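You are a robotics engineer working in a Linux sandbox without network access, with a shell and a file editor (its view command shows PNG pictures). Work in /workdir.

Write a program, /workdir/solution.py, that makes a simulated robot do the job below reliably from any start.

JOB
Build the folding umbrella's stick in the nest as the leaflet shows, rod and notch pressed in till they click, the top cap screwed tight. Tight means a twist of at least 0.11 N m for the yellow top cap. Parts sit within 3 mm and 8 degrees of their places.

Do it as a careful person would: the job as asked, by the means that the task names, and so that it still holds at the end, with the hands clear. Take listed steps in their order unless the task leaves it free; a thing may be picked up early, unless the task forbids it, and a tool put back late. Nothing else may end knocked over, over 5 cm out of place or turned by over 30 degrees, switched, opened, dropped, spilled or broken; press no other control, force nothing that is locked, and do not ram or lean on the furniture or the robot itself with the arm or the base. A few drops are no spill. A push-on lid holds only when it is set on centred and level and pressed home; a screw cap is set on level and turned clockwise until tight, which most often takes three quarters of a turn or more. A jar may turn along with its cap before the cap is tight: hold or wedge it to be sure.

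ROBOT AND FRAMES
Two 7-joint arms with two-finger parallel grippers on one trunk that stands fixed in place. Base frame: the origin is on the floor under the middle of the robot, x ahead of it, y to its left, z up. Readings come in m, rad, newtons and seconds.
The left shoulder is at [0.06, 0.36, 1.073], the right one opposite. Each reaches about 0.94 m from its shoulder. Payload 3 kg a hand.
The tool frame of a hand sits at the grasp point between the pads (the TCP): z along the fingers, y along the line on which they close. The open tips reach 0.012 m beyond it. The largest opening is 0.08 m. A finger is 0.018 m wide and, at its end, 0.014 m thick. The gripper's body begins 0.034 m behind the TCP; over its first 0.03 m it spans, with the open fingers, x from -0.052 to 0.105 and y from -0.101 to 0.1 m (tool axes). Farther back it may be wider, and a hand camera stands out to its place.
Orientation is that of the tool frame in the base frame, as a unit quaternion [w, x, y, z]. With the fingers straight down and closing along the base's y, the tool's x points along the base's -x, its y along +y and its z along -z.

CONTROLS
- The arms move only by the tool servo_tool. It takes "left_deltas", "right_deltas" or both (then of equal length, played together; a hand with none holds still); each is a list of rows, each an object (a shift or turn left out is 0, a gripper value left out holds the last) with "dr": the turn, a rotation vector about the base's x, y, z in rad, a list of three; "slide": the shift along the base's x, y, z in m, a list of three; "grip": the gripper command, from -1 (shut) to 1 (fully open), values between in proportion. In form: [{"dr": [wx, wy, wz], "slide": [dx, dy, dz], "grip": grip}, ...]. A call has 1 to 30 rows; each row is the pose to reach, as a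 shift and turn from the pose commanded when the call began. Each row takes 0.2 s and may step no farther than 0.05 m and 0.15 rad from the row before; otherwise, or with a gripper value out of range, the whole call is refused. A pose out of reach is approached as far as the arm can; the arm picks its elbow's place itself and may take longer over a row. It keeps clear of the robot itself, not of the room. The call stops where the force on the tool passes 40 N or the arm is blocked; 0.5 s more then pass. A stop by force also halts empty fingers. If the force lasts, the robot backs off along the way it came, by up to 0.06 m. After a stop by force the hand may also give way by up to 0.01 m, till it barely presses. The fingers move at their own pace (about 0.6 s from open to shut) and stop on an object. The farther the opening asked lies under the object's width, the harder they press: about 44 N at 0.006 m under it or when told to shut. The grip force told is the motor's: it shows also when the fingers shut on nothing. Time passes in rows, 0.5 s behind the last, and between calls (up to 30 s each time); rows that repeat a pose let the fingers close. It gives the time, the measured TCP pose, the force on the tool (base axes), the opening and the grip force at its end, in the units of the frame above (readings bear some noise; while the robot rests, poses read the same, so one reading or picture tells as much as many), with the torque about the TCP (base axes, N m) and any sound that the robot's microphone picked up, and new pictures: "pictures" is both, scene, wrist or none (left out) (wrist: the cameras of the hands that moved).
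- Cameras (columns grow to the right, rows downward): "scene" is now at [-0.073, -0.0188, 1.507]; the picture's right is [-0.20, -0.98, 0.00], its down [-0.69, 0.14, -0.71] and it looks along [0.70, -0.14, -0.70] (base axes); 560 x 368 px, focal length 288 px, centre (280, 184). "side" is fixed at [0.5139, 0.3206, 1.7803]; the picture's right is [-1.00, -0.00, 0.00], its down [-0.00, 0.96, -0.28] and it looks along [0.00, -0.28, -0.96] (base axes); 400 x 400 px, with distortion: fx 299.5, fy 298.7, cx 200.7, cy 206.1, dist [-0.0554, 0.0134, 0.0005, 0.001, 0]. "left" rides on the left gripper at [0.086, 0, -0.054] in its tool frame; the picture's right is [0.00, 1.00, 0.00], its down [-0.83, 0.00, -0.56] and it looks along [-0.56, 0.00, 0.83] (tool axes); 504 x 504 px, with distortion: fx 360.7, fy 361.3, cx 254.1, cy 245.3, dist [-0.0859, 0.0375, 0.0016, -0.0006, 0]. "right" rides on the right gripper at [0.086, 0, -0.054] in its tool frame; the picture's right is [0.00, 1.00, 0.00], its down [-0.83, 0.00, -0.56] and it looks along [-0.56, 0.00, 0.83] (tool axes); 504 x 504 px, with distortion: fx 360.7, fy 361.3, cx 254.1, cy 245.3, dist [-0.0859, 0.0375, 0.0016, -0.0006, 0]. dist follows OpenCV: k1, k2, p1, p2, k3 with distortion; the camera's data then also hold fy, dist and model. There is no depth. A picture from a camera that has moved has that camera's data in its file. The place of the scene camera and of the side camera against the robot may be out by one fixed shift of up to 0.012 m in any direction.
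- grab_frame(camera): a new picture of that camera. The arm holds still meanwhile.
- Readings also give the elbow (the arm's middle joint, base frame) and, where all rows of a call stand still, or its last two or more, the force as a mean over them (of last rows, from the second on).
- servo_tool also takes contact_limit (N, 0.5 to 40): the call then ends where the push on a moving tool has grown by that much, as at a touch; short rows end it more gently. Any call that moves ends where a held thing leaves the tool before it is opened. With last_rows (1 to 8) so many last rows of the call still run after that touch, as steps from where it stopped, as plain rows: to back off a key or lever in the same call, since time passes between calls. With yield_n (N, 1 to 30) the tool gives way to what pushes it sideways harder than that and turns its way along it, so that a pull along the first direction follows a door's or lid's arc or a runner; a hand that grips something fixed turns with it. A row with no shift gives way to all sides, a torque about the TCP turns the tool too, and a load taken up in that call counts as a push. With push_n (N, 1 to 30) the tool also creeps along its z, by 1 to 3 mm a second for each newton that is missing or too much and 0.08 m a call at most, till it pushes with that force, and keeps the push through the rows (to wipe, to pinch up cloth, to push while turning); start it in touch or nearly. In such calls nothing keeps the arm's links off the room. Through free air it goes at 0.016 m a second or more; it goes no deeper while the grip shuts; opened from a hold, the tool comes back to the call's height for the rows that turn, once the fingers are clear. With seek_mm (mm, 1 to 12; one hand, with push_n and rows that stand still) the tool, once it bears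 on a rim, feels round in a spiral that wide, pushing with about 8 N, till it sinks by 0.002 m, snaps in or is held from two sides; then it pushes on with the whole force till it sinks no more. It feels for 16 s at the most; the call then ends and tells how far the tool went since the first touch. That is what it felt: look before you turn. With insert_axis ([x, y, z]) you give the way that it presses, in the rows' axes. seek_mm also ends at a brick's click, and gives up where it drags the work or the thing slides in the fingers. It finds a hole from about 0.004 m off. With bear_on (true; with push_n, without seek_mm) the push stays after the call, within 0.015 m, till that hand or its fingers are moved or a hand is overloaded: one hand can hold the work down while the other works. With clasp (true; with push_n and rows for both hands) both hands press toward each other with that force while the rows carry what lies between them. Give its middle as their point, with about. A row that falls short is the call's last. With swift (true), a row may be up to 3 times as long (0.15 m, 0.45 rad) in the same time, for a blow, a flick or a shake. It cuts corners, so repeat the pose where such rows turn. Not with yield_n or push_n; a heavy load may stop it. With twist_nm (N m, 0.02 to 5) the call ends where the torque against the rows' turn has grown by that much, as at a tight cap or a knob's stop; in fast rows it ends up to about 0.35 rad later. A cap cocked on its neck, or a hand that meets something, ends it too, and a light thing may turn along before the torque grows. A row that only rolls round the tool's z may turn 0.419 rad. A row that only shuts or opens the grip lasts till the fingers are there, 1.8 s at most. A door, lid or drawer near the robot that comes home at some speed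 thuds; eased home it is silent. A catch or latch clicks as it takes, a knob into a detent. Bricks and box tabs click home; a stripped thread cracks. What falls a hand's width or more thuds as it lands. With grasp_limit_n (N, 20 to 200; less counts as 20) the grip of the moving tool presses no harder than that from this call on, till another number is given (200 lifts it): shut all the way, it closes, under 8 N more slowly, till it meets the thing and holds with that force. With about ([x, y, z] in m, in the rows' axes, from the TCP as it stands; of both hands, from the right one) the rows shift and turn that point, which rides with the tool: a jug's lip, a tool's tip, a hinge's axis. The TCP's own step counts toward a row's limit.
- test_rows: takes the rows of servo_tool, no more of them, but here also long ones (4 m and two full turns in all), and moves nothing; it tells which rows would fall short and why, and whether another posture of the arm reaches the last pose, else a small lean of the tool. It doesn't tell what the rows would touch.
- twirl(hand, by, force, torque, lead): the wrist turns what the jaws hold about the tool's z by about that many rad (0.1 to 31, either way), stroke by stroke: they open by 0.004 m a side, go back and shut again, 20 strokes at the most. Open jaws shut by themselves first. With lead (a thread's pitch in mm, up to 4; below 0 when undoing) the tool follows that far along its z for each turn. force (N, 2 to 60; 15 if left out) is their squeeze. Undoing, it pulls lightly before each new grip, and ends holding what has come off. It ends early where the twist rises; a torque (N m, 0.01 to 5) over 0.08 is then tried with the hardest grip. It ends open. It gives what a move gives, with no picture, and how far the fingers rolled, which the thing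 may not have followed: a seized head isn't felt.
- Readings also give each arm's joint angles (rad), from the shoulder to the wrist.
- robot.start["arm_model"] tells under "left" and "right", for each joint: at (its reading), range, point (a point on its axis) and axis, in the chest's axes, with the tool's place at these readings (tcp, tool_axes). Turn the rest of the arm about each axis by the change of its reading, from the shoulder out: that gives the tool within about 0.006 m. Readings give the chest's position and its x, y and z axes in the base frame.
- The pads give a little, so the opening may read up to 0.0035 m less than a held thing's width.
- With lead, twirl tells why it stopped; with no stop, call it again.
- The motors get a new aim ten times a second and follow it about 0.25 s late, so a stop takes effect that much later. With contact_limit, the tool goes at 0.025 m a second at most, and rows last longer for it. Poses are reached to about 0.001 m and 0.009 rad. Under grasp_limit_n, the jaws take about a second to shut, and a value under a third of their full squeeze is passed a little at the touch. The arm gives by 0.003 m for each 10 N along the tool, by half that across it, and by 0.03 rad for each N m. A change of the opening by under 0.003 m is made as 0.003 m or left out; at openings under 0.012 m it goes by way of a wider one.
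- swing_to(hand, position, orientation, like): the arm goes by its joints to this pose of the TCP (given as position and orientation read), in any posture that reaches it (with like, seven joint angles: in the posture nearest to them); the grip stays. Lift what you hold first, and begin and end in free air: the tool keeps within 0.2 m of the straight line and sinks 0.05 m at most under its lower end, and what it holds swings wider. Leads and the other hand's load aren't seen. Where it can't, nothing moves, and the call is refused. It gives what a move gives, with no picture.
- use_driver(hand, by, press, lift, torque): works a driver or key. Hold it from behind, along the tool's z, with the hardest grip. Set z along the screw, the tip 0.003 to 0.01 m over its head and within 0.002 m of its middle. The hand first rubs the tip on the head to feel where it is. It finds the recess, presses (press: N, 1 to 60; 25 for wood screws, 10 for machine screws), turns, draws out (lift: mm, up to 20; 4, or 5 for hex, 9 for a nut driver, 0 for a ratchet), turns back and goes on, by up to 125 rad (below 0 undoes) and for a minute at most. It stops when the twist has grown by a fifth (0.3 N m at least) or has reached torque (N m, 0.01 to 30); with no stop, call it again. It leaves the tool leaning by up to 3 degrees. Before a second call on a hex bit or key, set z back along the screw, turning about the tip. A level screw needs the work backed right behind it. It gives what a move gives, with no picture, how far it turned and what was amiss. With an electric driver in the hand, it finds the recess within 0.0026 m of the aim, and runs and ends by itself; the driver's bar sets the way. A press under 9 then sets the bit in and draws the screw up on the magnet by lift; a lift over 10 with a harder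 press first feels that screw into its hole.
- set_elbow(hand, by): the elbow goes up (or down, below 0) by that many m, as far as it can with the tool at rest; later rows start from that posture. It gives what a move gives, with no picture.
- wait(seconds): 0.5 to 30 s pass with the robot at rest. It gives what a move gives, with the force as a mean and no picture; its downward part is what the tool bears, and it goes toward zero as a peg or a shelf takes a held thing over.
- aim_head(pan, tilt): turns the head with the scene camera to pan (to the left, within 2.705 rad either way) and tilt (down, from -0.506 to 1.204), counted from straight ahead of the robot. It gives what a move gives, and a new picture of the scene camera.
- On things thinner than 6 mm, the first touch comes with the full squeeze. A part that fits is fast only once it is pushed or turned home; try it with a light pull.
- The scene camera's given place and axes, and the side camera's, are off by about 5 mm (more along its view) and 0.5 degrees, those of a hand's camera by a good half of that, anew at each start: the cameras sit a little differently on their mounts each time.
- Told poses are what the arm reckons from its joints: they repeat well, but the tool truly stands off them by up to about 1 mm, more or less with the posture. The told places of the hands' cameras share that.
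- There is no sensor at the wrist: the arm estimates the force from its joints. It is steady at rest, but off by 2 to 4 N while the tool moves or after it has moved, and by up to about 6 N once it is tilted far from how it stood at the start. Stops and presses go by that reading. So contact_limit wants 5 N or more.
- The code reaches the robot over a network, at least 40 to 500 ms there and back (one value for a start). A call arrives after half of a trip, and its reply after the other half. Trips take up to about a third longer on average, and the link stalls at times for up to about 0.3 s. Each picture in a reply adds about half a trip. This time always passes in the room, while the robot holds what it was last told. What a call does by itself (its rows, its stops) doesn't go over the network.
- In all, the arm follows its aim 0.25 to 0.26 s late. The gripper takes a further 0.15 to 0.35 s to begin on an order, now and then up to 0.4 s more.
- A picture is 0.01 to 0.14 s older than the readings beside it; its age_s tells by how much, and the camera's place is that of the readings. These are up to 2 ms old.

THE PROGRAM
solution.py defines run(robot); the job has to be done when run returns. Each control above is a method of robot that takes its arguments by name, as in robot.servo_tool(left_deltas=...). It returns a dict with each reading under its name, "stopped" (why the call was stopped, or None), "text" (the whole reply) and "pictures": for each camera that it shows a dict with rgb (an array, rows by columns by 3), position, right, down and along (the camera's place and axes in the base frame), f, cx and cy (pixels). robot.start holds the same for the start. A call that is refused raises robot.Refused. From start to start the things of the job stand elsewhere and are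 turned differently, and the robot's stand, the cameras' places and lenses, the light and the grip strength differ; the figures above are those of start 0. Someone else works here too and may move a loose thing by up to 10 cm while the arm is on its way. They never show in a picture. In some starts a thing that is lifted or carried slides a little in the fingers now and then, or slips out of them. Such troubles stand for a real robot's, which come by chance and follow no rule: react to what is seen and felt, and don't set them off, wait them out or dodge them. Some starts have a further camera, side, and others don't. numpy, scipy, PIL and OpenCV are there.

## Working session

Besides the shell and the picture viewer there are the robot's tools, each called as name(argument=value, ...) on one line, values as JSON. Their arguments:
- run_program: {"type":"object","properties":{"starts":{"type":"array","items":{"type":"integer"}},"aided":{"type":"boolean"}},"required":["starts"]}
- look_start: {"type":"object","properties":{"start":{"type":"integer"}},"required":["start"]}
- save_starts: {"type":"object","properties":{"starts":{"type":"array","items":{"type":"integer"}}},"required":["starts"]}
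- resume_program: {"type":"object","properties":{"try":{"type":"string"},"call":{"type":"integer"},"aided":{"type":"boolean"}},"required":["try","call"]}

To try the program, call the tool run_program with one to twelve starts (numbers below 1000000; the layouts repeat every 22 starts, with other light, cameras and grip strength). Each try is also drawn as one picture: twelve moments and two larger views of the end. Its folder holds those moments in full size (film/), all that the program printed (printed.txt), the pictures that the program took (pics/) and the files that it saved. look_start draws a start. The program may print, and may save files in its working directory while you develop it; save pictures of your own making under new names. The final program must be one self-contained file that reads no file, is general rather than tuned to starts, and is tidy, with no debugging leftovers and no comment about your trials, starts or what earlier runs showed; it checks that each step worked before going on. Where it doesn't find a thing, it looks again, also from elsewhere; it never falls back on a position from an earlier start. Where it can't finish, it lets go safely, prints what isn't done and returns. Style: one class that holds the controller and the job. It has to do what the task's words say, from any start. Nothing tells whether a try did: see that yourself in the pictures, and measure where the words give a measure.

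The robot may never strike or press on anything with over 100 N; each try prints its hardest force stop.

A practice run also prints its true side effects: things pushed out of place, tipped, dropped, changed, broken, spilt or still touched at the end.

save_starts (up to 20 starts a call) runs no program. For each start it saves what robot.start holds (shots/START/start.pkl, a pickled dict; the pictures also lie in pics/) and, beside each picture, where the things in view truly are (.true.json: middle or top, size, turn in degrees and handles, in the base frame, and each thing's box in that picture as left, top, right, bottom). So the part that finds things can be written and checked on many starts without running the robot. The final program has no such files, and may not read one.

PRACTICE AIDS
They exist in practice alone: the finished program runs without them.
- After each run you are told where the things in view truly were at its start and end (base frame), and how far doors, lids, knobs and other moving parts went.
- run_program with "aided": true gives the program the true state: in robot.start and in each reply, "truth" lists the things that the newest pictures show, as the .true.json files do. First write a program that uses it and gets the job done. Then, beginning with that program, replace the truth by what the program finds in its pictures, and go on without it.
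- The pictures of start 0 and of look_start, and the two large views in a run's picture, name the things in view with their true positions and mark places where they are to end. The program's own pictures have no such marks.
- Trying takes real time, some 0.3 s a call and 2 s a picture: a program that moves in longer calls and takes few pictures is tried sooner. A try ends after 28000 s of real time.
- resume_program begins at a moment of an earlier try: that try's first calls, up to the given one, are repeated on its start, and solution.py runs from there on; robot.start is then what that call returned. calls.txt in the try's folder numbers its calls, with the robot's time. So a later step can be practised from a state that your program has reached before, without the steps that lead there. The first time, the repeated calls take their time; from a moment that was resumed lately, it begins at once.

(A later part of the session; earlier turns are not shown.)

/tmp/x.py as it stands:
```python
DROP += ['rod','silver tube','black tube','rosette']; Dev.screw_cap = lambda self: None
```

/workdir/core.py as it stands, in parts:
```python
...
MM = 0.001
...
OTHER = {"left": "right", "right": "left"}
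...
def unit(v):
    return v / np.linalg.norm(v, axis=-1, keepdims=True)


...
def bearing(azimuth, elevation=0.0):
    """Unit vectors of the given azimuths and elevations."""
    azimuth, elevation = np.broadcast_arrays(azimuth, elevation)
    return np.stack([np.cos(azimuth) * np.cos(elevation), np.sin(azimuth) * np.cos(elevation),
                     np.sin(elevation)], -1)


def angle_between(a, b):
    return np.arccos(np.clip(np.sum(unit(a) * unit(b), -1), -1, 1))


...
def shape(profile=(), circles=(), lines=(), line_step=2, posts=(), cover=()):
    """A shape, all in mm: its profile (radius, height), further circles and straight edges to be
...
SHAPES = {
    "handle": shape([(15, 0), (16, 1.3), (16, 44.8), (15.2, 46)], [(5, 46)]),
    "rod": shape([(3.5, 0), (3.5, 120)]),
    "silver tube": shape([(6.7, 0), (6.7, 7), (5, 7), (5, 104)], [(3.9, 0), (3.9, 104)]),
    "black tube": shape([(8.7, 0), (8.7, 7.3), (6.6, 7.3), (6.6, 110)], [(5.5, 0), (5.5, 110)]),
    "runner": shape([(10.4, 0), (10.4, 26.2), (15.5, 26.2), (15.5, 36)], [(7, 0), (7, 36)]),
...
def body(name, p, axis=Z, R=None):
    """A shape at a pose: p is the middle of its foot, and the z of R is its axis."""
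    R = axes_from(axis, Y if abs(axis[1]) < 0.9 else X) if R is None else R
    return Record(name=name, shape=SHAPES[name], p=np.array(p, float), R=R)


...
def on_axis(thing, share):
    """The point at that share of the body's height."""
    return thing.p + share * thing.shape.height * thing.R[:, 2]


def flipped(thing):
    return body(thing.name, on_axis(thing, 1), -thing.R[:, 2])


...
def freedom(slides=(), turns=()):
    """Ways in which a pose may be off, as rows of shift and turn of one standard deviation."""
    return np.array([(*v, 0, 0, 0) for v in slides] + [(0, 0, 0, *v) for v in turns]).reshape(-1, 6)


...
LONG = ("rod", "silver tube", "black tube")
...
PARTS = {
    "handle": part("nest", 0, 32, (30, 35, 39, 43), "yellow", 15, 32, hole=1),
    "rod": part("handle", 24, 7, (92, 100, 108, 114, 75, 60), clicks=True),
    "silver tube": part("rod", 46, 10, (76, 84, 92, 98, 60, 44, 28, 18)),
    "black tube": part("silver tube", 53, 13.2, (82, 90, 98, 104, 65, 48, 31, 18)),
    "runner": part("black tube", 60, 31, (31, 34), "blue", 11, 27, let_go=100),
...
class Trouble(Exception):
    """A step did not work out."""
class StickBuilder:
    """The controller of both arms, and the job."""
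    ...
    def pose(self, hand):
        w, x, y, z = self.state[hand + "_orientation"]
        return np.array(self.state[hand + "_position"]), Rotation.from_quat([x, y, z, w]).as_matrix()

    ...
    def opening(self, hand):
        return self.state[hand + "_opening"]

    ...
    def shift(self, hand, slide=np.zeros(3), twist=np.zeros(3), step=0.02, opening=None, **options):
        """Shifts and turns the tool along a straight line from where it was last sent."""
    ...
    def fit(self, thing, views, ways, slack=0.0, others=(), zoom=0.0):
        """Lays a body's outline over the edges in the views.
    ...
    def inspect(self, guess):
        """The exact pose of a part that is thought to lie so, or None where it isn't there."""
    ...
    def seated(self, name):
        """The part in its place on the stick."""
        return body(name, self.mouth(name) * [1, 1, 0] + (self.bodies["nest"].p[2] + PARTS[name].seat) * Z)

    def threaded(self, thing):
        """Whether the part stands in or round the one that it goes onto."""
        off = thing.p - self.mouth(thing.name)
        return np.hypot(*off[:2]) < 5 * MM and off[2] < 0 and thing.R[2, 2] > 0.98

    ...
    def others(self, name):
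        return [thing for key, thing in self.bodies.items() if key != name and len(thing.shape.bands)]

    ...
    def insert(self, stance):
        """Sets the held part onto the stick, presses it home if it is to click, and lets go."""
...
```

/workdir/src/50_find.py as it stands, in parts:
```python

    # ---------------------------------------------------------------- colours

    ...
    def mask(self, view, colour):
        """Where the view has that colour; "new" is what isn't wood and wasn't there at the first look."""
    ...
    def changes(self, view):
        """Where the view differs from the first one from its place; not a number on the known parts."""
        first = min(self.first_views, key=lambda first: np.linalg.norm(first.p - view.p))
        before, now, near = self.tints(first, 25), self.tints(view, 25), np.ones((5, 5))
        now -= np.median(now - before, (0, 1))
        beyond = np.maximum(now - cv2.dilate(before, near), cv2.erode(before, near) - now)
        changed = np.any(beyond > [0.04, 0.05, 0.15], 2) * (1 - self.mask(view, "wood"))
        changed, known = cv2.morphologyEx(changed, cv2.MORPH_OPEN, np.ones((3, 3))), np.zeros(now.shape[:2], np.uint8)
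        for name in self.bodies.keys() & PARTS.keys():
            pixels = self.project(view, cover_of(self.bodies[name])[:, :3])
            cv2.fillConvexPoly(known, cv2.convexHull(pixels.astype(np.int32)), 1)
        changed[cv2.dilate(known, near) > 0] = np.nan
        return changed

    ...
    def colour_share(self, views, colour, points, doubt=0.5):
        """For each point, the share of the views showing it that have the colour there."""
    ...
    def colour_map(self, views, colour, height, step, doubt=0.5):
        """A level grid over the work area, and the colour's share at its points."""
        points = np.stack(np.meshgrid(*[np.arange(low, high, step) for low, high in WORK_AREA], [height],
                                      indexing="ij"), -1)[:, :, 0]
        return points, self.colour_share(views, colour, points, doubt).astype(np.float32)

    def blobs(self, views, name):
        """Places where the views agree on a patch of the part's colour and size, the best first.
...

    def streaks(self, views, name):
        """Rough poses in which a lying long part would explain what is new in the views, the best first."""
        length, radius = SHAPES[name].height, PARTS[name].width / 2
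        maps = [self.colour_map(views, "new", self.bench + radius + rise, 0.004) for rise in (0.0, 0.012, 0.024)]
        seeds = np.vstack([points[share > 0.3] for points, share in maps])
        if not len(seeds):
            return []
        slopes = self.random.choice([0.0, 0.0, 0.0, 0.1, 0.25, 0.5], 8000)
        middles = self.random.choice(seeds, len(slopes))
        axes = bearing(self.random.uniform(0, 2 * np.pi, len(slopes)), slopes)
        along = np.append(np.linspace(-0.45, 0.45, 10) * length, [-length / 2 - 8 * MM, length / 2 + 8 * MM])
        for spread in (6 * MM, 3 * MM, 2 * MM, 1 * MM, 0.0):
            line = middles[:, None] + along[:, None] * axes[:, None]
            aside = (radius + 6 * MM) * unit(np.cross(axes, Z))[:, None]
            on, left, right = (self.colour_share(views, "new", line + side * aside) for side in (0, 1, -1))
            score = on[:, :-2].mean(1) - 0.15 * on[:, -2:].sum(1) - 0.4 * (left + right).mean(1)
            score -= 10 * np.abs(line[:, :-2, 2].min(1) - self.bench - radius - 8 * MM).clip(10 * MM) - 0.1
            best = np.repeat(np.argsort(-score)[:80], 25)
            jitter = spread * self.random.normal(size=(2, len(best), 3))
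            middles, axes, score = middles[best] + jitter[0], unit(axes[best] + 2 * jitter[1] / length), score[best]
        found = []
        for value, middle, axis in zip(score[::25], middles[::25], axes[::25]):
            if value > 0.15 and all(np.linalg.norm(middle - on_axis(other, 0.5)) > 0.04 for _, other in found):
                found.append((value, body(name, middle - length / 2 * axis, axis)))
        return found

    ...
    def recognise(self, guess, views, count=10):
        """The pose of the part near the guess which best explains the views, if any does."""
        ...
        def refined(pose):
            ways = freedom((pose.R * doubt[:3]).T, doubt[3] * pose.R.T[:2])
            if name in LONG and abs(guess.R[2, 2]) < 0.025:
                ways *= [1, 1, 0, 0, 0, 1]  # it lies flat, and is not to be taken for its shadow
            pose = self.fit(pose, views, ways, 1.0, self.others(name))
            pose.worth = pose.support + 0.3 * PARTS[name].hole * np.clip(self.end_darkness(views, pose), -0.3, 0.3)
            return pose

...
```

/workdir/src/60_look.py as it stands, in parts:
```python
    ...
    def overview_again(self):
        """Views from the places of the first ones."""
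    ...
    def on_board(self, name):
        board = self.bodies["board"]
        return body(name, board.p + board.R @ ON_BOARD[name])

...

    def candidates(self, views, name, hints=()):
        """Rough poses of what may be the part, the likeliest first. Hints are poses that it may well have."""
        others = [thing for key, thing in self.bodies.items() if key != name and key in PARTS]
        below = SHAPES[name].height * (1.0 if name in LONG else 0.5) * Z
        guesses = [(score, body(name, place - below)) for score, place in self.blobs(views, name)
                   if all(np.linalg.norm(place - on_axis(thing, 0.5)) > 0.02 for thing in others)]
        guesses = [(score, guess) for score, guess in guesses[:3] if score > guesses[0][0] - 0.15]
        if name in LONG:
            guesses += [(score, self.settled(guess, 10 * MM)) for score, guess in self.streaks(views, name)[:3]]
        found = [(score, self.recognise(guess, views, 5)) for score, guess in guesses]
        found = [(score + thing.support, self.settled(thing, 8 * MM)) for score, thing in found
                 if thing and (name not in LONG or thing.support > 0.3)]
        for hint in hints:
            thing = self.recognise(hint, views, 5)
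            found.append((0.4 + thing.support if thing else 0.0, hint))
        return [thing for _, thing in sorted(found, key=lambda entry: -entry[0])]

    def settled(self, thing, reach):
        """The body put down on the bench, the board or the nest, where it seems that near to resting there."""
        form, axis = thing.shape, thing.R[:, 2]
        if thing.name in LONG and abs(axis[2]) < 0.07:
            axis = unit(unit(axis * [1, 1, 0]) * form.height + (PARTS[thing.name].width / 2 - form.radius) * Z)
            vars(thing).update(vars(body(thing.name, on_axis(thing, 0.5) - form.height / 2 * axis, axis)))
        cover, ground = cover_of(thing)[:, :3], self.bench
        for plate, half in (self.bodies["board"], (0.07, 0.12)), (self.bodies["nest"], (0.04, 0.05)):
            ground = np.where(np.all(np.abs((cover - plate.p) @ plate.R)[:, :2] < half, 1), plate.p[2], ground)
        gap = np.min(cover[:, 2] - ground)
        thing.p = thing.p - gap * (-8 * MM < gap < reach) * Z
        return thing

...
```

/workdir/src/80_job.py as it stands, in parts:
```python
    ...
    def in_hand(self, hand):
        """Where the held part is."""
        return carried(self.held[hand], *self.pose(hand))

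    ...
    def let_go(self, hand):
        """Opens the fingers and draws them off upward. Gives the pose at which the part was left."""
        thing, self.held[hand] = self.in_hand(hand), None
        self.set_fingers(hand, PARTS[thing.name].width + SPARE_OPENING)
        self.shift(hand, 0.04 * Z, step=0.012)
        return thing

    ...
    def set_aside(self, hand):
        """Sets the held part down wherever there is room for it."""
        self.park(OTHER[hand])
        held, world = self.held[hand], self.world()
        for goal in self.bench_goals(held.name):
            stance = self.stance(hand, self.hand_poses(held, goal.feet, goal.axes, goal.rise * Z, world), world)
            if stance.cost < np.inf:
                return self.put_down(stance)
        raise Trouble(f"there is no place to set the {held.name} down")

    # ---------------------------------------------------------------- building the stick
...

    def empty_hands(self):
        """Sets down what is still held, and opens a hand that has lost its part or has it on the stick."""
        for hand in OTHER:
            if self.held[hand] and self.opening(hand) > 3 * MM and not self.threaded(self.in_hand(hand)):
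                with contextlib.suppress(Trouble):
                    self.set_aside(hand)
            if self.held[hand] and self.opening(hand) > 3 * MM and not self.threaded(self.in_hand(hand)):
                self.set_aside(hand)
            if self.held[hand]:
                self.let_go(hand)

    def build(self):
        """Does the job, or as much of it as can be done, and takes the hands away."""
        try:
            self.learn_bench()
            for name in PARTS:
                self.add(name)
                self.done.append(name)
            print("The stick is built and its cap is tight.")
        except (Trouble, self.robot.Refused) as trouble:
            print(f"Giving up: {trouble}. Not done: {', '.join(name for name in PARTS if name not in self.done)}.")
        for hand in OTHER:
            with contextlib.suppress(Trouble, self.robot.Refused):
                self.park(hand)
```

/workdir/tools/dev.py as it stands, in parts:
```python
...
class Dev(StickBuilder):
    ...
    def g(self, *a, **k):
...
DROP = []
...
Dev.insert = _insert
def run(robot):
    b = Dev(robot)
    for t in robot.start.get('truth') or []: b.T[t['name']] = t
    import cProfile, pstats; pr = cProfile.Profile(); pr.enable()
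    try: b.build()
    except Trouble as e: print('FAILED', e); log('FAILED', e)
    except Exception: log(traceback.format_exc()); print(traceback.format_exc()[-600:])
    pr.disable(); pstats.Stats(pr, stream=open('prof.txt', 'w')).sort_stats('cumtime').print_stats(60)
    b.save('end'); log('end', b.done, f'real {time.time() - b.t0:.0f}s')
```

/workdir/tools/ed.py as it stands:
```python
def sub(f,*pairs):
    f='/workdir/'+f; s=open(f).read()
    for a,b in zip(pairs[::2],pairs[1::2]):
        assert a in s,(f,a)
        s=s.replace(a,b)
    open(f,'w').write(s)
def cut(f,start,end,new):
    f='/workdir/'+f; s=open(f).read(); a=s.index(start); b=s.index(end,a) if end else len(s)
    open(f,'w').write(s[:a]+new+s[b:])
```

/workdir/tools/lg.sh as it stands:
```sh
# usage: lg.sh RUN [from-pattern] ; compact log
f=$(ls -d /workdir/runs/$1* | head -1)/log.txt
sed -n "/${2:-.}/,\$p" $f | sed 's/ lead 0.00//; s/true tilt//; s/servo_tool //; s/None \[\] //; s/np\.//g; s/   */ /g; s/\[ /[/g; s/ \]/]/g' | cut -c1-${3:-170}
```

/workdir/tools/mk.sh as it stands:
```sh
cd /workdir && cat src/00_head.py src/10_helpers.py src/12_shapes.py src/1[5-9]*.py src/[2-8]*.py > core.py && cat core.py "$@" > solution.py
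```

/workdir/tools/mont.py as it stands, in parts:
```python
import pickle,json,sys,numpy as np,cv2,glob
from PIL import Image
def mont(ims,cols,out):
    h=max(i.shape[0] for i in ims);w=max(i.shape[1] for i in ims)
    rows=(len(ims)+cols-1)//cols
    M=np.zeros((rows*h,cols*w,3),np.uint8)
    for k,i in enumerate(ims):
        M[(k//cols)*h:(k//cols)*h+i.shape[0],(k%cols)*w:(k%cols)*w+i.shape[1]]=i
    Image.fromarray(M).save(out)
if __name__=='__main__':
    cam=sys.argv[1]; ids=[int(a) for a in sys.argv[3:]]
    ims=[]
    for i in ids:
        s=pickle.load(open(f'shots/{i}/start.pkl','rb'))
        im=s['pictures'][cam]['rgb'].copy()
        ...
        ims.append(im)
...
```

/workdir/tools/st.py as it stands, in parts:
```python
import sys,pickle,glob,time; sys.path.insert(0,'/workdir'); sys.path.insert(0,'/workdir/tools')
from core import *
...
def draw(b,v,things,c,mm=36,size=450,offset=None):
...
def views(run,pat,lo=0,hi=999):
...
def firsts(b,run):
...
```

View /workdir/v/a.png

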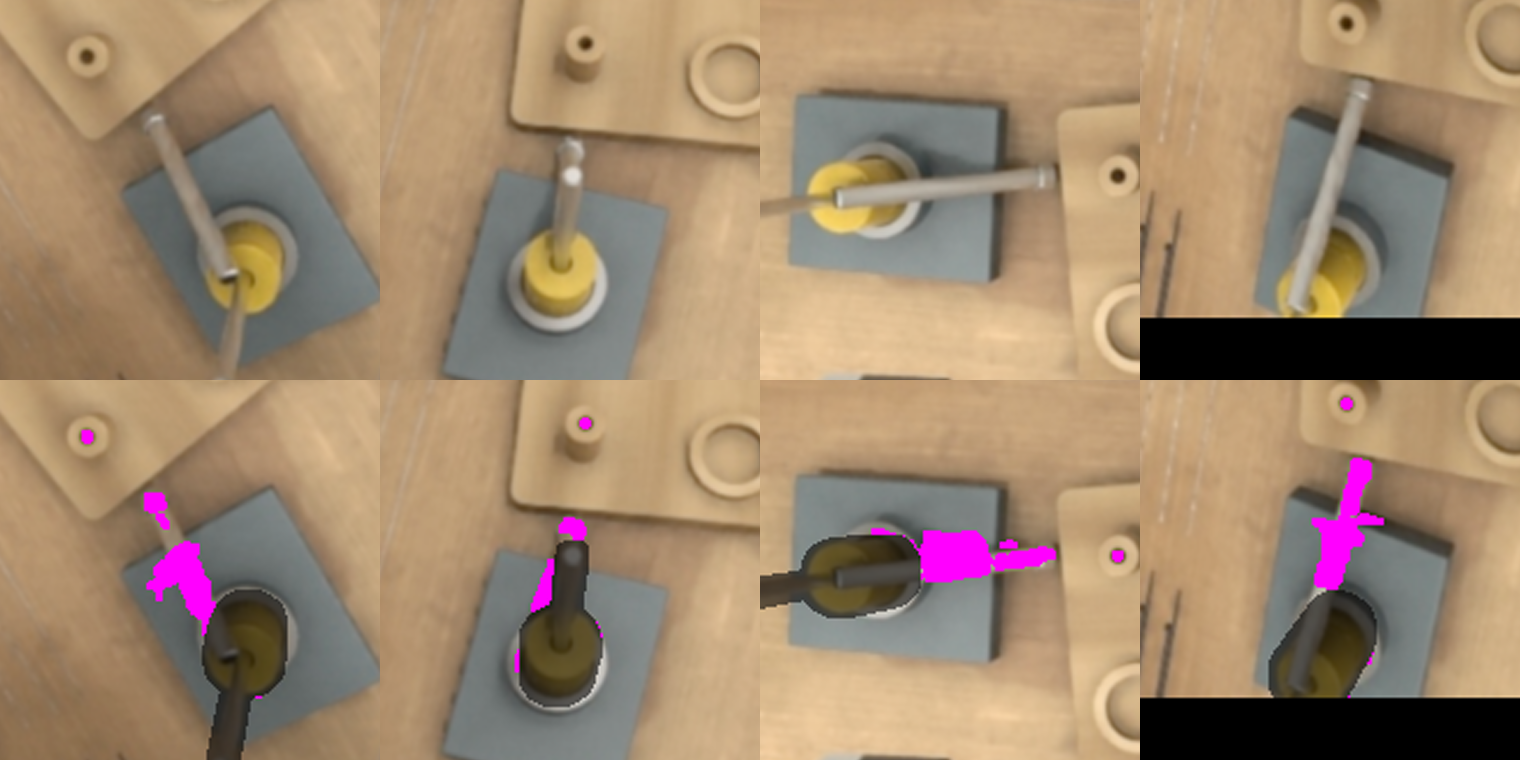

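```bash
cd /workdir && cat > /tmp/e.py <<'E'
import sys; sys.path.insert(0,'/workdir/tools')
from ed import *
cut('src/50_find.py','    def streaks(self','    # ------', '''    def streaks(self, views, name, slope):
        """Rough poses in which a long part of about that slope would explain what is new, the best first."""
        length, radius = SHAPES[name].height, PARTS[name].width / 2
        maps = [self.colour_map(views, "new", self.bench + radius + rise, 0.004) for rise in (0.0, 0.012, 0.024)]
        seeds = np.vstack([points[share > 0.3] for points, share in maps])
        if not len(seeds):
            return []
        axes = bearing(self.random.uniform(0, 2 * np.pi, 5000), slope)
        middles = self.random.choice(seeds, len(axes)) + axes * self.random.uniform(0, length / 2, (len(axes), 1))
        along = np.append(np.linspace(-0.45, 0.45, 10) * length, [-length / 2 - 8 * MM, length / 2 + 8 * MM])
        for spread in (6 * MM, 3 * MM, 2 * MM, 1 * MM, 0.0):
            line = middles[:, None] + along[:, None] * axes[:, None]
            aside = (radius + 6 * MM) * unit(np.cross(axes, Z))[:, None]
            on, left, right = (self.colour_share(views, "new", line + side * aside) for side in (0, 1, -1))
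            score = on[:, :-2].mean(1) - 0.15 * on[:, -2:].sum(1) - 0.4 * (left + right).mean(1)
            score -= 10 * np.abs(line[:, :-2, 2].min(1) - self.bench - radius - 8 * MM).clip(10 * MM) - 0.1
            best = np.repeat(np.argsort(-score)[:60], 25)
            jitter = spread * self.random.normal(size=(2, len(best), 3))
            axes = unit(axes[best] + 2 * jitter[1] * [1, 1, 0.3] / length)
            middles, score = middles[best] + jitter[0], score[best]
        found = []
        for value, middle, axis in zip(score[::25], middles[::25], axes[::25]):
            if value > 0.12 and all(np.linalg.norm(middle - on_axis(other, 0.5)) > 0.02 for _, other in found):
                found.append((value, body(name, middle - length / 2 * axis, axis)))
        return found

''')
sub('src/50_find.py','''        beyond = np.maximum(now - cv2.dilate(before, near), cv2.erode(before, near) - now)
        changed = np.any(beyond > [0.04, 0.05, 0.15], 2) * (1 - self.mask(view, "wood"))
''','''        more, less = now - cv2.dilate(before, near), cv2.erode(before, near) - now
        changed = np.any((more > [0.05, 0.06, 0.15]) | (less > [0.05, 0.06, 0.45]), 2) * (1 - self.mask(view, "wood"))
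''')
cut('src/60_look.py','    def candidates(self','    def settled(','''    def candidates(self, views, name, hints=()):
        """Rough poses of what may be the part, the likeliest first. Hints are poses that it may well have."""
        taken = [on_axis(thing, 0.5) for key, thing in self.bodies.items() if key != name and key in PARTS]

        def free(thing):
            return all(np.linalg.norm(on_axis(thing, 0.5) - middle) > 0.02 for middle in taken)

        below = SHAPES[name].height * (1.0 if name in LONG else 0.5) * Z
        guesses = [(score, body(name, place - below)) for score, place in self.blobs(views, name)]
        guesses = [(score, guess) for score, guess in guesses if free(guess)]
        guesses = [(score, guess) for score, guess in guesses[:3] if score > guesses[0][0] - 0.15]
        for slope in (0.0, 0.12, 0.3, 0.55, 0.8, 1.05) if name in LONG else ():
            guesses += [(score, self.settled(guess, 10 * MM)) for score, guess in self.streaks(views, name, slope)[:2]]
        found = [(score, self.recognise(guess, views, 5)) for score, guess in guesses]
        found = [(thing.support + score * (0.4 if name in LONG else 1.0), self.settled(thing, 8 * MM))
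                 for score, thing in found if thing and thing.support > 0.3 * (name in LONG)]
        for hint in hints:
            thing = self.recognise(hint, views, 5)
            found.append((0.25 + thing.support if thing else 0.0, hint))
        best = []
        for _, thing in sorted(found, key=lambda entry: -entry[0]):
            if free(thing) or any(thing is hint for hint in hints):
                best.append(thing)
                taken.append(on_axis(thing, 0.5))
        return best

''')
E
python3 /tmp/e.py && sh tools/mk.sh tools/dev.py /tmp/x.py && cat > tools/longs.py <<'E'
import sys; sys.path.insert(0,'/workdir/tools')
from st import *
N={'rod':'thin inner rod'}
for run,a,c,name in (('024_start16',142,160,'silver tube'),('024_start16',214,234,'silver tube'),('024_start16',302,322,'silver tube'),('024_start16',66,84,'rod'),('024_start16',595,616,'black tube'),('024_start13',108,126,'rod'),('024_start13',210,228,'silver tube'),('023_start13',70,87,'rod'),('023_start16',68,85,'rod'),('022_start16',120,141,'rod'),('022_start13',68,87,'rod'),('022_start13',174,195,'rod')):
    b,v=views(run,'shot_*overview_again.pkl',a,c); firsts(b,run); T=b.T[N.get(name,name)]; t0=time.time()
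    hints=[b.seated(name),b.on_board(name)]
    c=b.candidates(v,name,hints)
    print(run,name,T['tilt'],round(time.time()-t0),*[f"| {np.round((on_axis(g,.5)-T['centre'])*1000)} {np.degrees(angle_between(g.R[:,2],Z)):.0f} s{getattr(g,'support',0):.2f}" for g in c[:4]],len(c))
E
python3 tools/longs.py
```

```text
024_start16 silver tube 44 12 | [ 1. -1. -0.] 45 s0.52 | [-6. 43. 74.] 0 s0.00 | [  6. -17. -29.] 84 s0.31 | [  19. -139.   22.] 0 s0.00 4
024_start16 silver tube 44 11 | [ 1. -1. -0.] 45 s0.53 | [  6. -10. -21.] 79 s0.35 | [-6. 43. 74.] 0 s0.00 | [  19. -139.   22.] 0 s0.00 4
024_start16 silver tube 44 11 | [ 2.  0. -1.] 46 s0.53 | [  9.   8. -29.] 91 s0.45 | [-6. 43. 74.] 0 s0.00 | [  20. -139.   22.] 0 s0.00 4
024_start16 rod 90 9 | [ 1. -0. -1.] 90 s0.45 | [-12. -18.  28.] 49 s0.31 | [-55. -65.  67.] 0 s0.00 | [-72.  57.  97.] 0 s0.00 4
024_start16 black tube 0 10 | [ 1. -0. -1.] 0 s0.61 | [-18. 153.  58.] 0 s0.00 | [ 17. -88.  -1.] 0 s0.00 3
024_start13 rod 90 9 | [-0. -1.  2.] 90 s0.43 | [  2. -18.  16.] 65 s0.39 | [-57. -34.  70.] 0 s0.00 | [-66. 106. 100.] 0 s0.00 4
024_start13 silver tube 90 10 | [ 0. -0.  2.] 91 s0.50 | [ -1. -13.  33.] 130 s0.40 | [ 13. 135. 100.] 0 s0.00 | [ 22. -65.  48.] 0 s0.00 4
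023_start13 rod 90 12 | [ 1. -0.  1.] 90 s0.58 | [ 1.  7. 22.] 60 s0.55 | [ 7. 30. 34.] 30 s0.41 | [-13. -34.  40.] 23 s0.36 8
023_start16 rod 90 11 | [ 1.  0. -0.] 90 s0.47 | [-30.  11.  56.] 0 s0.00 | [-46. 134.  86.] 0 s0.00 3
022_start16 rod 0 12 | [ 1. -1. -1.] 1 s0.49 | [  7. -50.  11.] 0 s0.00 | [-9. 73. 41.] 0 s0.00 3
022_start13 rod 0 11 | [ 1. -1.  1.] 0 s0.54 | [  4. -56.  13.] 0 s0.00 | [-6. 83. 43.] 0 s0.00 3
022_start13 rod 90 10 | [-2. -5.  1.] 90 s0.66 | [-4. -9. 27.] 63 s0.34 | [ 62. -78.  69.] 0 s0.00 | [52. 61. 99.] 0 s0.00 4
```

```bash
cd /workdir && cat > /tmp/a.py <<'E'
import sys; sys.path.insert(0,'/workdir/tools')
from st import *
SHAPES['silver tube collar']=shape([(6.7,0),(6.7,7)]); SHAPES['black tube collar']=shape([(8.7,0),(8.7,7.3)])
ims=[]
for run,a,c,name in (('024_start13',229,248,'silver tube'),('024_start16',538,549,'silver tube'),('024_start13',312,320,'black tube'),('024_start16',617,620,'black tube')):
    b,v=views(run,'shot_*inspect.pkl',a,c); t=b.recognise(b.bodies[name],v)
    out=[]
    for x in (t,flipped(t)):
        r=b.fit(body(name+' collar',x.p,R=x.R),v,freedom((x.R*[.5*MM,.5*MM,1.5*MM]).T),1.0,[x]+b.others(name)); out.append(round(r.support,2))
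    print(run,name,len(v),round(t.support,2),round(t.lead,2),out)
    if 'sil' in name: ims+=[draw(b,x,[t],on_axis(t,.5),mm=65,size=380) for x in v]
mont(ims,4,'/workdir/v/a.png')
E
python3 /tmp/a.py
```

```text
024_start13 silver tube 4 0.41 0.03 [np.float64(0.28), np.float64(0.3)]
024_start16 silver tube 3 0.64 0.14 [np.float64(0.64), np.float64(0.27)]
024_start13 black tube 2 0.56 0.11 [np.float64(0.52), np.float64(0.08)]
024_start16 black tube 2 0.58 0.13 [np.float64(0.65), np.float64(0.24)]
```

View /workdir/v/a.png

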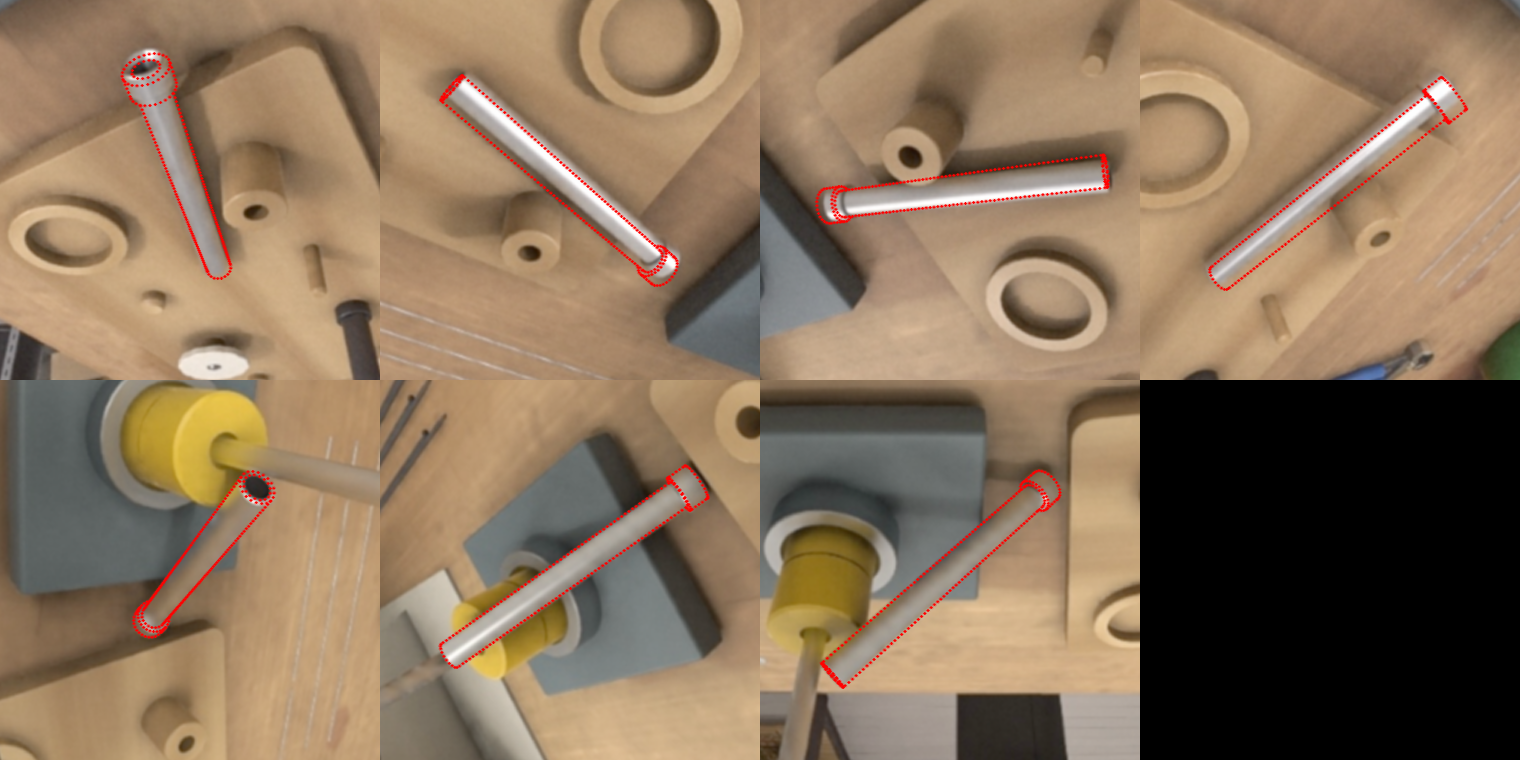

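```bash
cd /workdir && cat > /tmp/e.py <<'E'
import sys; sys.path.insert(0,'/workdir/tools')
from ed import *
sub('src/50_find.py','ways *= [1, 1, 0, 0, 0, 1]','ways *= [1, 1, 0.4, 0.25, 0.25, 1]')
E
python3 /tmp/e.py && sh tools/mk.sh tools/dev.py /tmp/x.py && sed -i 's/\[.5\*MM,.5\*MM,1.5\*MM\]/[1*MM,1*MM,1.5*MM]/; s/^    print(run.*/    print(run,name,len(v),round(t.support,2),round(t.lead,2),out,(on_axis(t,.5)-b.T[name]["centre"])*1000)/' /tmp/a.py && python3 /tmp/a.py && python3 /tmp/a.py && cat > /tmp/a3.py <<'E'
import sys; sys.path.insert(0,'/workdir/tools')
from st import *
for run,a,c,d in (('023_start13',70,87,100),('023_start16',68,85,97),('023_start16',131,148,161),('022_start13',174,195,208),('024_start13',108,126,139),('024_start16',66,84,98)):
    b,v=views(run,'shot_*overview_again.pkl',a,c); firsts(b,run); T=b.T['thin inner rod']['centre']
    g=b.candidates(v,'rod')[0]; _,v=views(run,'shot_*inspect.pkl',c+1,d); r=b.recognise(g,v); z=(on_axis(r,.5)-T)*1000
    t=b.settled(r,3*MM); print(run,(on_axis(g,.5)-T)*1000,z,(on_axis(t,.5)-T)*1000,t.R[:,2],round(t.support,2))
E
python3 /tmp/a3.py
```

```text
024_start13 silver tube 4 0.56 0.1 [np.float64(0.55), np.float64(0.19)] [ 0.351 -1.187 -0.751]
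024_start16 silver tube 3 0.64 0.14 [np.float64(0.64), np.float64(0.28)] [-0.222 -0.494  0.894]
024_start13 black tube 2 0.56 0.11 [np.float64(0.54), np.float64(0.1)] [ 0.251 -0.19  -0.308]
024_start16 black tube 2 0.58 0.13 [np.float64(0.65), np.float64(0.24)] [ 0.352 -0.181  0.017]
024_start13 silver tube 4 0.56 0.1 [np.float64(0.55), np.float64(0.19)] [ 0.351 -1.187 -0.751]
024_start16 silver tube 3 0.64 0.14 [np.float64(0.64), np.float64(0.28)] [-0.222 -0.494  0.894]
024_start13 black tube 2 0.56 0.11 [np.float64(0.54), np.float64(0.1)] [ 0.251 -0.19  -0.308]
024_start16 black tube 2 0.58 0.13 [np.float64(0.65), np.float64(0.24)] [ 0.352 -0.181  0.017]
023_start13 [ 1.217 -1.776  4.559] [-1.699 -0.66  -4.329] [-1.699 -0.66   1.431] [-0.279 -0.96   0.   ] 0.56
023_start16 [ 1.745  0.339 -0.263] [ 1.131  1.176 -0.863] [ 1.131  1.176 -0.263] [ 0.514 -0.858  0.   ] 0.47
023_start16 [ 3.32  -2.365 -1.263] [ 2.138 -1.235 -0.5  ] [ 2.138 -1.235 -1.263] [0.513 0.858 0.   ] 0.61
022_start13 [-1.995 -5.47   0.644] [-0.322 -0.443 -2.05 ] [-0.322 -0.443  0.644] [-0.998  0.06   0.   ] 0.47
024_start13 [ 0.9   -1.575  1.627] [ 1.16   0.904 -1.587] [1.16  0.904 1.627] [ 0.569 -0.822  0.   ] 0.64
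024_start16 [ 0.093  0.499 -1.159] [-0.409  1.138 -1.976] [-0.409  1.138 -1.159] [0.96  0.281 0.   ] 0.54
```

```bash
cd /workdir && cat > /tmp/e.py <<'E'
import sys; sys.path.insert(0,'/workdir/tools')
from ed import *
cut('src/80_job.py','    def empty_hands(self','    def build(','''    def carries(self, hand):
        """Whether something hangs in the fingers, clear of the stick."""
        return self.held[hand] and self.opening(hand) > 3 * MM and not self.threaded(self.in_hand(hand))

    def empty_hands(self):
        """Sets down what is still carried, at worst on whatever is below, and opens the fingers."""
        for hand in OTHER:
            if self.carries(hand):
                with contextlib.suppress(Trouble):
                    self.set_aside(hand)
            if self.carries(hand):
                self.shift(hand, (self.bench - self.pose(hand)[0][2]) * Z, step=0.01, contact_limit=6)
            if self.held[hand]:
                self.let_go(hand)

''')
sub('src/80_job.py','''        raise Trouble(f"there is no place to set the {held.name} down")
''','')
open('/workdir/src/90_run.py','w').write('''

def run(robot):
    StickBuilder(robot).build()
''')
E
python3 /tmp/e.py && sh tools/mk.sh tools/dev.py && cat > tools/sum.sh <<'E'
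# usage: sum.sh RUN ; key lines
for d in /workdir/runs/$1*; do r=$(basename $d); echo "## $r"; sh /workdir/tools/lg.sh $r '=====' 400 | grep -E "${2:-DROP|TROUBLE|STAGE|None|False|left the|Traceback|Error|crack|thud|^end}" | grep -v "heard: snap" | sed 's/stopped in row.*got//; s/; the commanded pose is now the measured one//' | cut -c1-${3:-170}; done
E
```

```text
(no output)
```

run_program(starts=[1,6,15,3], aided=true)

```text
start 1: the program ran to its end; ended at 1517 s after 667 calls; force stops 0; side effects: none; picture: runs/025_start1/film.png
truly, at the start (base frame, m): yellow handle middle [0.748, -0.179, 0.743], turned -107.0 degrees; silver tube middle [0.78, 0.03, 0.784], turned -90.0 degrees; black tube middle [0.78, -0.03, 0.787], turned -90.0 degrees; blue runner middle [0.848, -0.112, 0.733], turned -89.0 degrees; white rosette middle [0.702, -0.03, 0.744], turned -90.0 degrees; thin inner rod middle [0.78, 0.09, 0.792], turned -90.0 degrees; grey notch middle [0.64, 0.113, 0.735], turned 45.0 degrees; yellow top cap middle [0.853, -0.019, 0.728], turned 153.0 degrees; stick leaflet middle [0.745, 0.527, 0.853], turned -89.0 degrees; handle nest middle [0.77, 0.23, 0.736], turned -90.0 degrees; stick parts board middle [0.74, 0.0, 0.737], turned -90.0 degrees; stretcher middle [0.878, 0.389, 0.721], turned to 0.0 degrees (shut 0.0, open 165.0); stretcher middle [0.896, 0.385, 0.721], turned to 0.0 degrees (shut 0.0, open 165.0); stretcher middle [0.912, 0.381, 0.721], turned to 0.0 degrees (shut 0.0, open 165.0); handle of the blue end nippers middle [0.904, -0.043, 0.725], turned to 15.0 degrees (shut 0.0, open 15.0); stretcher middle [0.93, 0.389, 0.721], turned to 0.0 degrees (shut 0.0, open 165.0)
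truly, at the end (base frame, m): yellow handle middle [0.771, 0.23, 0.761], turned -8.0 degrees; silver tube middle [0.771, 0.23, 0.836], turned -11.0 degrees; black tube middle [0.771, 0.23, 0.846], turned -11.0 degrees; blue runner middle [0.771, 0.229, 0.816], turned -34.0 degrees; white rosette middle [0.772, 0.23, 0.911], turned -42.0 degrees; thin inner rod middle [0.771, 0.23, 0.822], turned -46.0 degrees; grey notch middle [0.772, 0.23, 0.906], turned 85.0 degrees; yellow top cap middle [0.772, 0.23, 0.921], turned -65.0 degrees; stick leaflet middle [0.745, 0.527, 0.853], turned -89.0 degrees
truly, parts that move: stretcher turns from 0 (shut) to 165 (open) degrees: 0 at the start, 0 to 0 on the way, 0 at the end; stretcher turns from 0 (shut) to 165 (open) degrees: 0 at the start, 0 to 0 on the way, 0 at the end; stretcher turns from 0 (shut) to 165 (open) degrees: 0 at the start, 0 to 0 on the way, 0 at the end; handle of the blue end nippers turns from 0 (shut) to 15 (open) degrees: 15 at the start, 15 to 15 on the way, 15 at the end; stretcher turns from 0 (shut) to 165 (open) degrees: 0 at the start, 0 to 0 on the way, 0 at the end; spare end of the long tie wire turns from -130 (shut) to 130 (open) degrees: 0 at the start, 0 to 0 on the way, 0 at the end; spare end of the long tie wire turns from -130 (shut) to 130 (open) degrees: 0 at the start, 0 to 0 on the way, 0 at the end; spare end of the long tie wire turns from -130 (shut) to 130 (open) degrees: 0 at the start, 0 to 0 on the way, 0 at the end
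Trying again: the handle is no longer in the right hand.
Trying again: the cap did not come tight.
Trying again: the cap did not come tight.
Trying again: the cap did not come tight.
Trying again: the fingers met something on their way to the notch.
Trying again: the cap did not come tight.
Trying again: the cap did not come tight.
Trying again: the cap did not come tight.
Trying again: the cap did not come tight.
Trying again: the cap did not come tight.
Giving up: the cap could not be put on. Not done: cap.

start 6: the program ran to its end; ended at 1283 s after 546 calls; force stops 0; side effects: none; picture: runs/025_start6/film.png
truly, at the start (base frame, m): yellow handle middle [0.572, -0.307, 0.743], turned 18.0 degrees; silver tube middle [0.73, -0.17, 0.784], turned -90.0 degrees; black tube middle [0.73, -0.23, 0.787], turned -90.0 degrees; blue runner middle [0.661, -0.151, 0.75], turned 54.0 degrees; white rosette middle [0.652, -0.23, 0.744], turned -90.0 degrees; thin inner rod middle [0.73, -0.11, 0.792], turned -90.0 degrees; grey notch middle [0.651, -0.023, 0.735], turned 124.0 degrees; yellow top cap middle [0.793, -0.175, 0.728], turned 42.0 degrees; handle nest middle [0.72, 0.03, 0.736], turned -90.0 degrees; stick leaflet middle [0.675, 0.367, 0.853], turned -90.0 degrees; stretcher middle [0.828, 0.189, 0.721], turned to 0.0 degrees (shut 0.0, open 165.0); stick parts board middle [0.69, -0.2, 0.737], turned -90.0 degrees; stretcher middle [0.846, 0.185, 0.721], turned to 0.0 degrees (shut 0.0, open 165.0); stretcher middle [0.862, 0.181, 0.721], turned to 0.0 degrees (shut 0.0, open 165.0); stretcher middle [0.88, 0.189, 0.721], turned to 0.0 degrees (shut 0.0, open 165.0); stretcher middle [0.896, 0.185, 0.721], turned to 0.0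 degrees (shut 0.0, open 165.0)
truly, at the end (base frame, m): yellow handle middle [0.72, 0.03, 0.761], turned 43.0 degrees; silver tube middle [0.72, 0.03, 0.836], turned -74.0 degrees; black tube middle [0.719, 0.03, 0.846], turned -74.0 degrees; blue runner middle [0.72, 0.03, 0.815], turned 106.0 degrees; white rosette middle [0.718, 0.03, 0.911], turned -149.0 degrees; grey notch middle [0.719, 0.03, 0.906], turned -39.0 degrees; yellow top cap middle [0.719, 0.03, 0.921], turned 101.0 degrees; stick leaflet middle [0.675, 0.367, 0.853], turned -90.0 degrees
truly, parts that move: stretcher turns from 0 (shut) to 165 (open) degrees: 0 at the start, 0 to 0 on the way, 0 at the end; stretcher turns from 0 (shut) to 165 (open) degrees: 0 at the start, 0 to 0 on the way, 0 at the end; stretcher turns from 0 (shut) to 165 (open) degrees: 0 at the start, 0 to 0 on the way, 0 at the end; stretcher turns from 0 (shut) to 165 (open) degrees: 0 at the start, 0 to 0 on the way, 0 at the end; stretcher turns from 0 (shut) to 165 (open) degrees: 0 at the start, 0 to 0 on the way, 0 at the end; handle of the blue end nippers turns from 0 (shut) to 15 (open) degrees: 15 at the start, 15 to 15 on the way, 15 at the end; spare end of the long tie wire turns from -130 (shut) to 130 (open) degrees: 0 at the start, 0 to 0 on the way, 0 at the end; spare end of the long tie wire turns from -130 (shut) to 130 (open) degrees: 0 at the start, 0 to 0 on the way, 0 at the end
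Trying again: the cap did not come tight.
Trying again: the cap is no longer where it was.
Trying again: the cap is no longer where it was.
Trying again: the cap is no longer where it was.
Trying again: the cap is no longer where it was.
Trying again: the cap is no longer where it was.
Trying again: the cap is no longer where it was.
Trying again: the cap is no longer where it was.
Trying again: the cap is no longer where it was.
Trying again: the cap is no longer where it was.
Giving up: the cap could not be put on. Not done: cap.

start 15: the program ran to its end; ended at 1427 s after 561 calls; force stops 0; side effects: none; picture: runs/025_start15/film.png
truly, at the start (base frame, m): yellow handle middle [0.626, -0.292, 0.755], turned -13.0 degrees; silver tube middle [0.692, -0.155, 0.784], turned -91.0 degrees; black tube middle [0.691, -0.215, 0.787], turned -91.0 degrees; blue runner middle [0.698, -0.38, 0.738], turned 68.0 degrees; white rosette middle [0.613, -0.214, 0.744], turned -91.0 degrees; thin inner rod middle [0.693, -0.095, 0.792], turned -91.0 degrees; grey notch middle [0.743, -0.145, 0.736], turned 7.0 degrees; yellow top cap middle [0.691, -0.036, 0.731], turned -153.0 degrees; handle nest middle [0.67, 0.03, 0.736], turned -90.0 degrees; stick parts board middle [0.652, -0.184, 0.737], turned -91.0 degrees; handle of the blue end nippers middle [0.804, -0.243, 0.725], turned to 15.0 degrees (shut 0.0, open 15.0); stretcher middle [0.778, 0.189, 0.721], turned to 0.0 degrees (shut 0.0, open 165.0); stretcher middle [0.796, 0.185, 0.721], turned to 0.0 degrees (shut 0.0, open 165.0); stick leaflet middle [0.652, 0.366, 0.853], turned -91.0 degrees; blue end nippers middle [0.822, -0.25, 0.725], turned -118.0 degrees; single notch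 middle [0.855, 0.02, 0.726], turned -90.0 degrees
truly, at the end (base frame, m): yellow handle middle [0.67, 0.03, 0.761], turned 15.0 degrees; silver tube middle [0.67, 0.03, 0.836], turned -82.0 degrees; black tube middle [0.67, 0.03, 0.846], turned -82.0 degrees; blue runner middle [0.67, 0.03, 0.815], turned 98.0 degrees; white rosette middle [0.669, 0.029, 0.911], turned -157.0 degrees; grey notch middle [0.67, 0.029, 0.906], turned 72.0 degrees; yellow top cap middle [0.67, 0.029, 0.921], turned 137.0 degrees; stick leaflet middle [0.652, 0.366, 0.853], turned -91.0 degrees
truly, parts that move: handle of the blue end nippers turns from 0 (shut) to 15 (open) degrees: 15 at the start, 15 to 15 on the way, 15 at the end; stretcher turns from 0 (shut) to 165 (open) degrees: 0 at the start, 0 to 0 on the way, 0 at the end; stretcher turns from 0 (shut) to 165 (open) degrees: 0 at the start, 0 to 0 on the way, 0 at the end; stretcher turns from 0 (shut) to 165 (open) degrees: 0 at the start, 0 to 0 on the way, 0 at the end; spare end of the long tie wire turns from -130 (shut) to 130 (open) degrees: 0 at the start, 0 to 0 on the way, 0 at the end; spare end of the long tie wire turns from -130 (shut) to 130 (open) degrees: 0 at the start, 0 to 0 on the way, 0 at the end; spare end of the long tie wire turns from -130 (shut) to 130 (open) degrees: 0 at the start, 0 to 0 on the way, 0 at the end; spare end of the long tie wire turns from -130 (shut) to 130 (open) degrees: 0 at the start, 0 to 0 on the way, 0 at the end
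Trying again: the cap did not come tight.
Trying again: the cap is no longer where it was.
Trying again: the cap did not come tight.
Trying again: the cap is no longer where it was.
Trying again: the cap did not come tight.
Trying again: the cap did not come tight.
Trying again: the cap did not come tight.
Trying again: the cap did not come tight.
Trying again: the cap did not come tight.
Giving up: the cap could not be put on. Not done: cap.

start 3: the program ran to its end; ended at 1531 s after 661 calls; force stops 0; side effects: none; picture: runs/025_start3/film.png
truly, at the start (base frame, m): yellow handle middle [0.563, -0.039, 0.743], turned 91.0 degrees; silver tube middle [0.679, -0.177, 0.784], turned -90.0 degrees; black tube middle [0.679, -0.237, 0.787], turned -90.0 degrees; blue runner middle [0.653, -0.377, 0.738], turned -52.0 degrees; white rosette middle [0.601, -0.237, 0.744], turned -90.0 degrees; thin inner rod middle [0.679, -0.117, 0.792], turned -90.0 degrees; grey notch middle [0.638, -0.049, 0.732], turned 93.0 degrees; yellow top cap middle [0.687, -0.071, 0.734], turned -147.0 degrees; handle nest middle [0.67, 0.03, 0.736], turned -90.0 degrees; stick parts board middle [0.639, -0.207, 0.737], turned -90.0 degrees; stick leaflet middle [0.634, 0.351, 0.853], turned -88.0 degrees; handle of the blue end nippers middle [0.804, -0.243, 0.725], turned to 15.0 degrees (shut 0.0, open 15.0); blue end nippers middle [0.822, -0.25, 0.725], turned -118.0 degrees
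truly, at the end (base frame, m): yellow handle middle [0.669, 0.03, 0.761], turned 81.0 degrees; silver tube middle [0.669, 0.03, 0.836], turned -92.0 degrees; black tube middle [0.669, 0.03, 0.846], turned -92.0 degrees; blue runner middle [0.669, 0.03, 0.816], turned -37.0 degrees; white rosette middle [0.669, 0.03, 0.911], turned -136.0 degrees; thin inner rod middle [0.669, 0.03, 0.822], turned -78.0 degrees; grey notch middle [0.668, 0.03, 0.906], turned -102.0 degrees; yellow top cap middle [0.668, 0.03, 0.921], turned 138.0 degrees; stick leaflet middle [0.634, 0.351, 0.853], turned -88.0 degrees
truly, parts that move: handle of the blue end nippers turns from 0 (shut) to 15 (open) degrees: 15 at the start, 15 to 15 on the way, 15 at the end; stretcher turns from 0 (shut) to 165 (open) degrees: 0 at the start, 0 to 0 on the way, 0 at the end; stretcher turns from 0 (shut) to 165 (open) degrees: 0 at the start, 0 to 0 on the way, 0 at the end; stretcher turns from 0 (shut) to 165 (open) degrees: 0 at the start, 0 to 0 on the way, 0 at the end; stretcher turns from 0 (shut) to 165 (open) degrees: 0 at the start, 0 to 0 on the way, 0 at the end; stretcher turns from 0 (shut) to 165 (open) degrees: 0 at the start, 0 to 0 on the way, 0 at the end; spare end of the long tie wire turns from -130 (shut) to 130 (open) degrees: 0 at the start, 0 to 0 on the way, 0 at the end; spare end of the long tie wire turns from -130 (shut) to 130 (open) degrees: 0 at the start, 0 to 0 on the way, 0 at the end
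Trying again: the cap did not come tight.
Trying again: the cap did not come tight.
Trying again: the cap did not come tight.
Trying again: the cap did not come tight.
Trying again: the cap is no longer where it was.
Trying again: the cap did not come tight.
Trying again: the cap did not come tight.
Trying again: the cap did not come tight.
Trying again: the cap is no longer where it was.
Trying again: the cap did not come tight.
Giving up: the cap could not be put on. Not done: cap.
```

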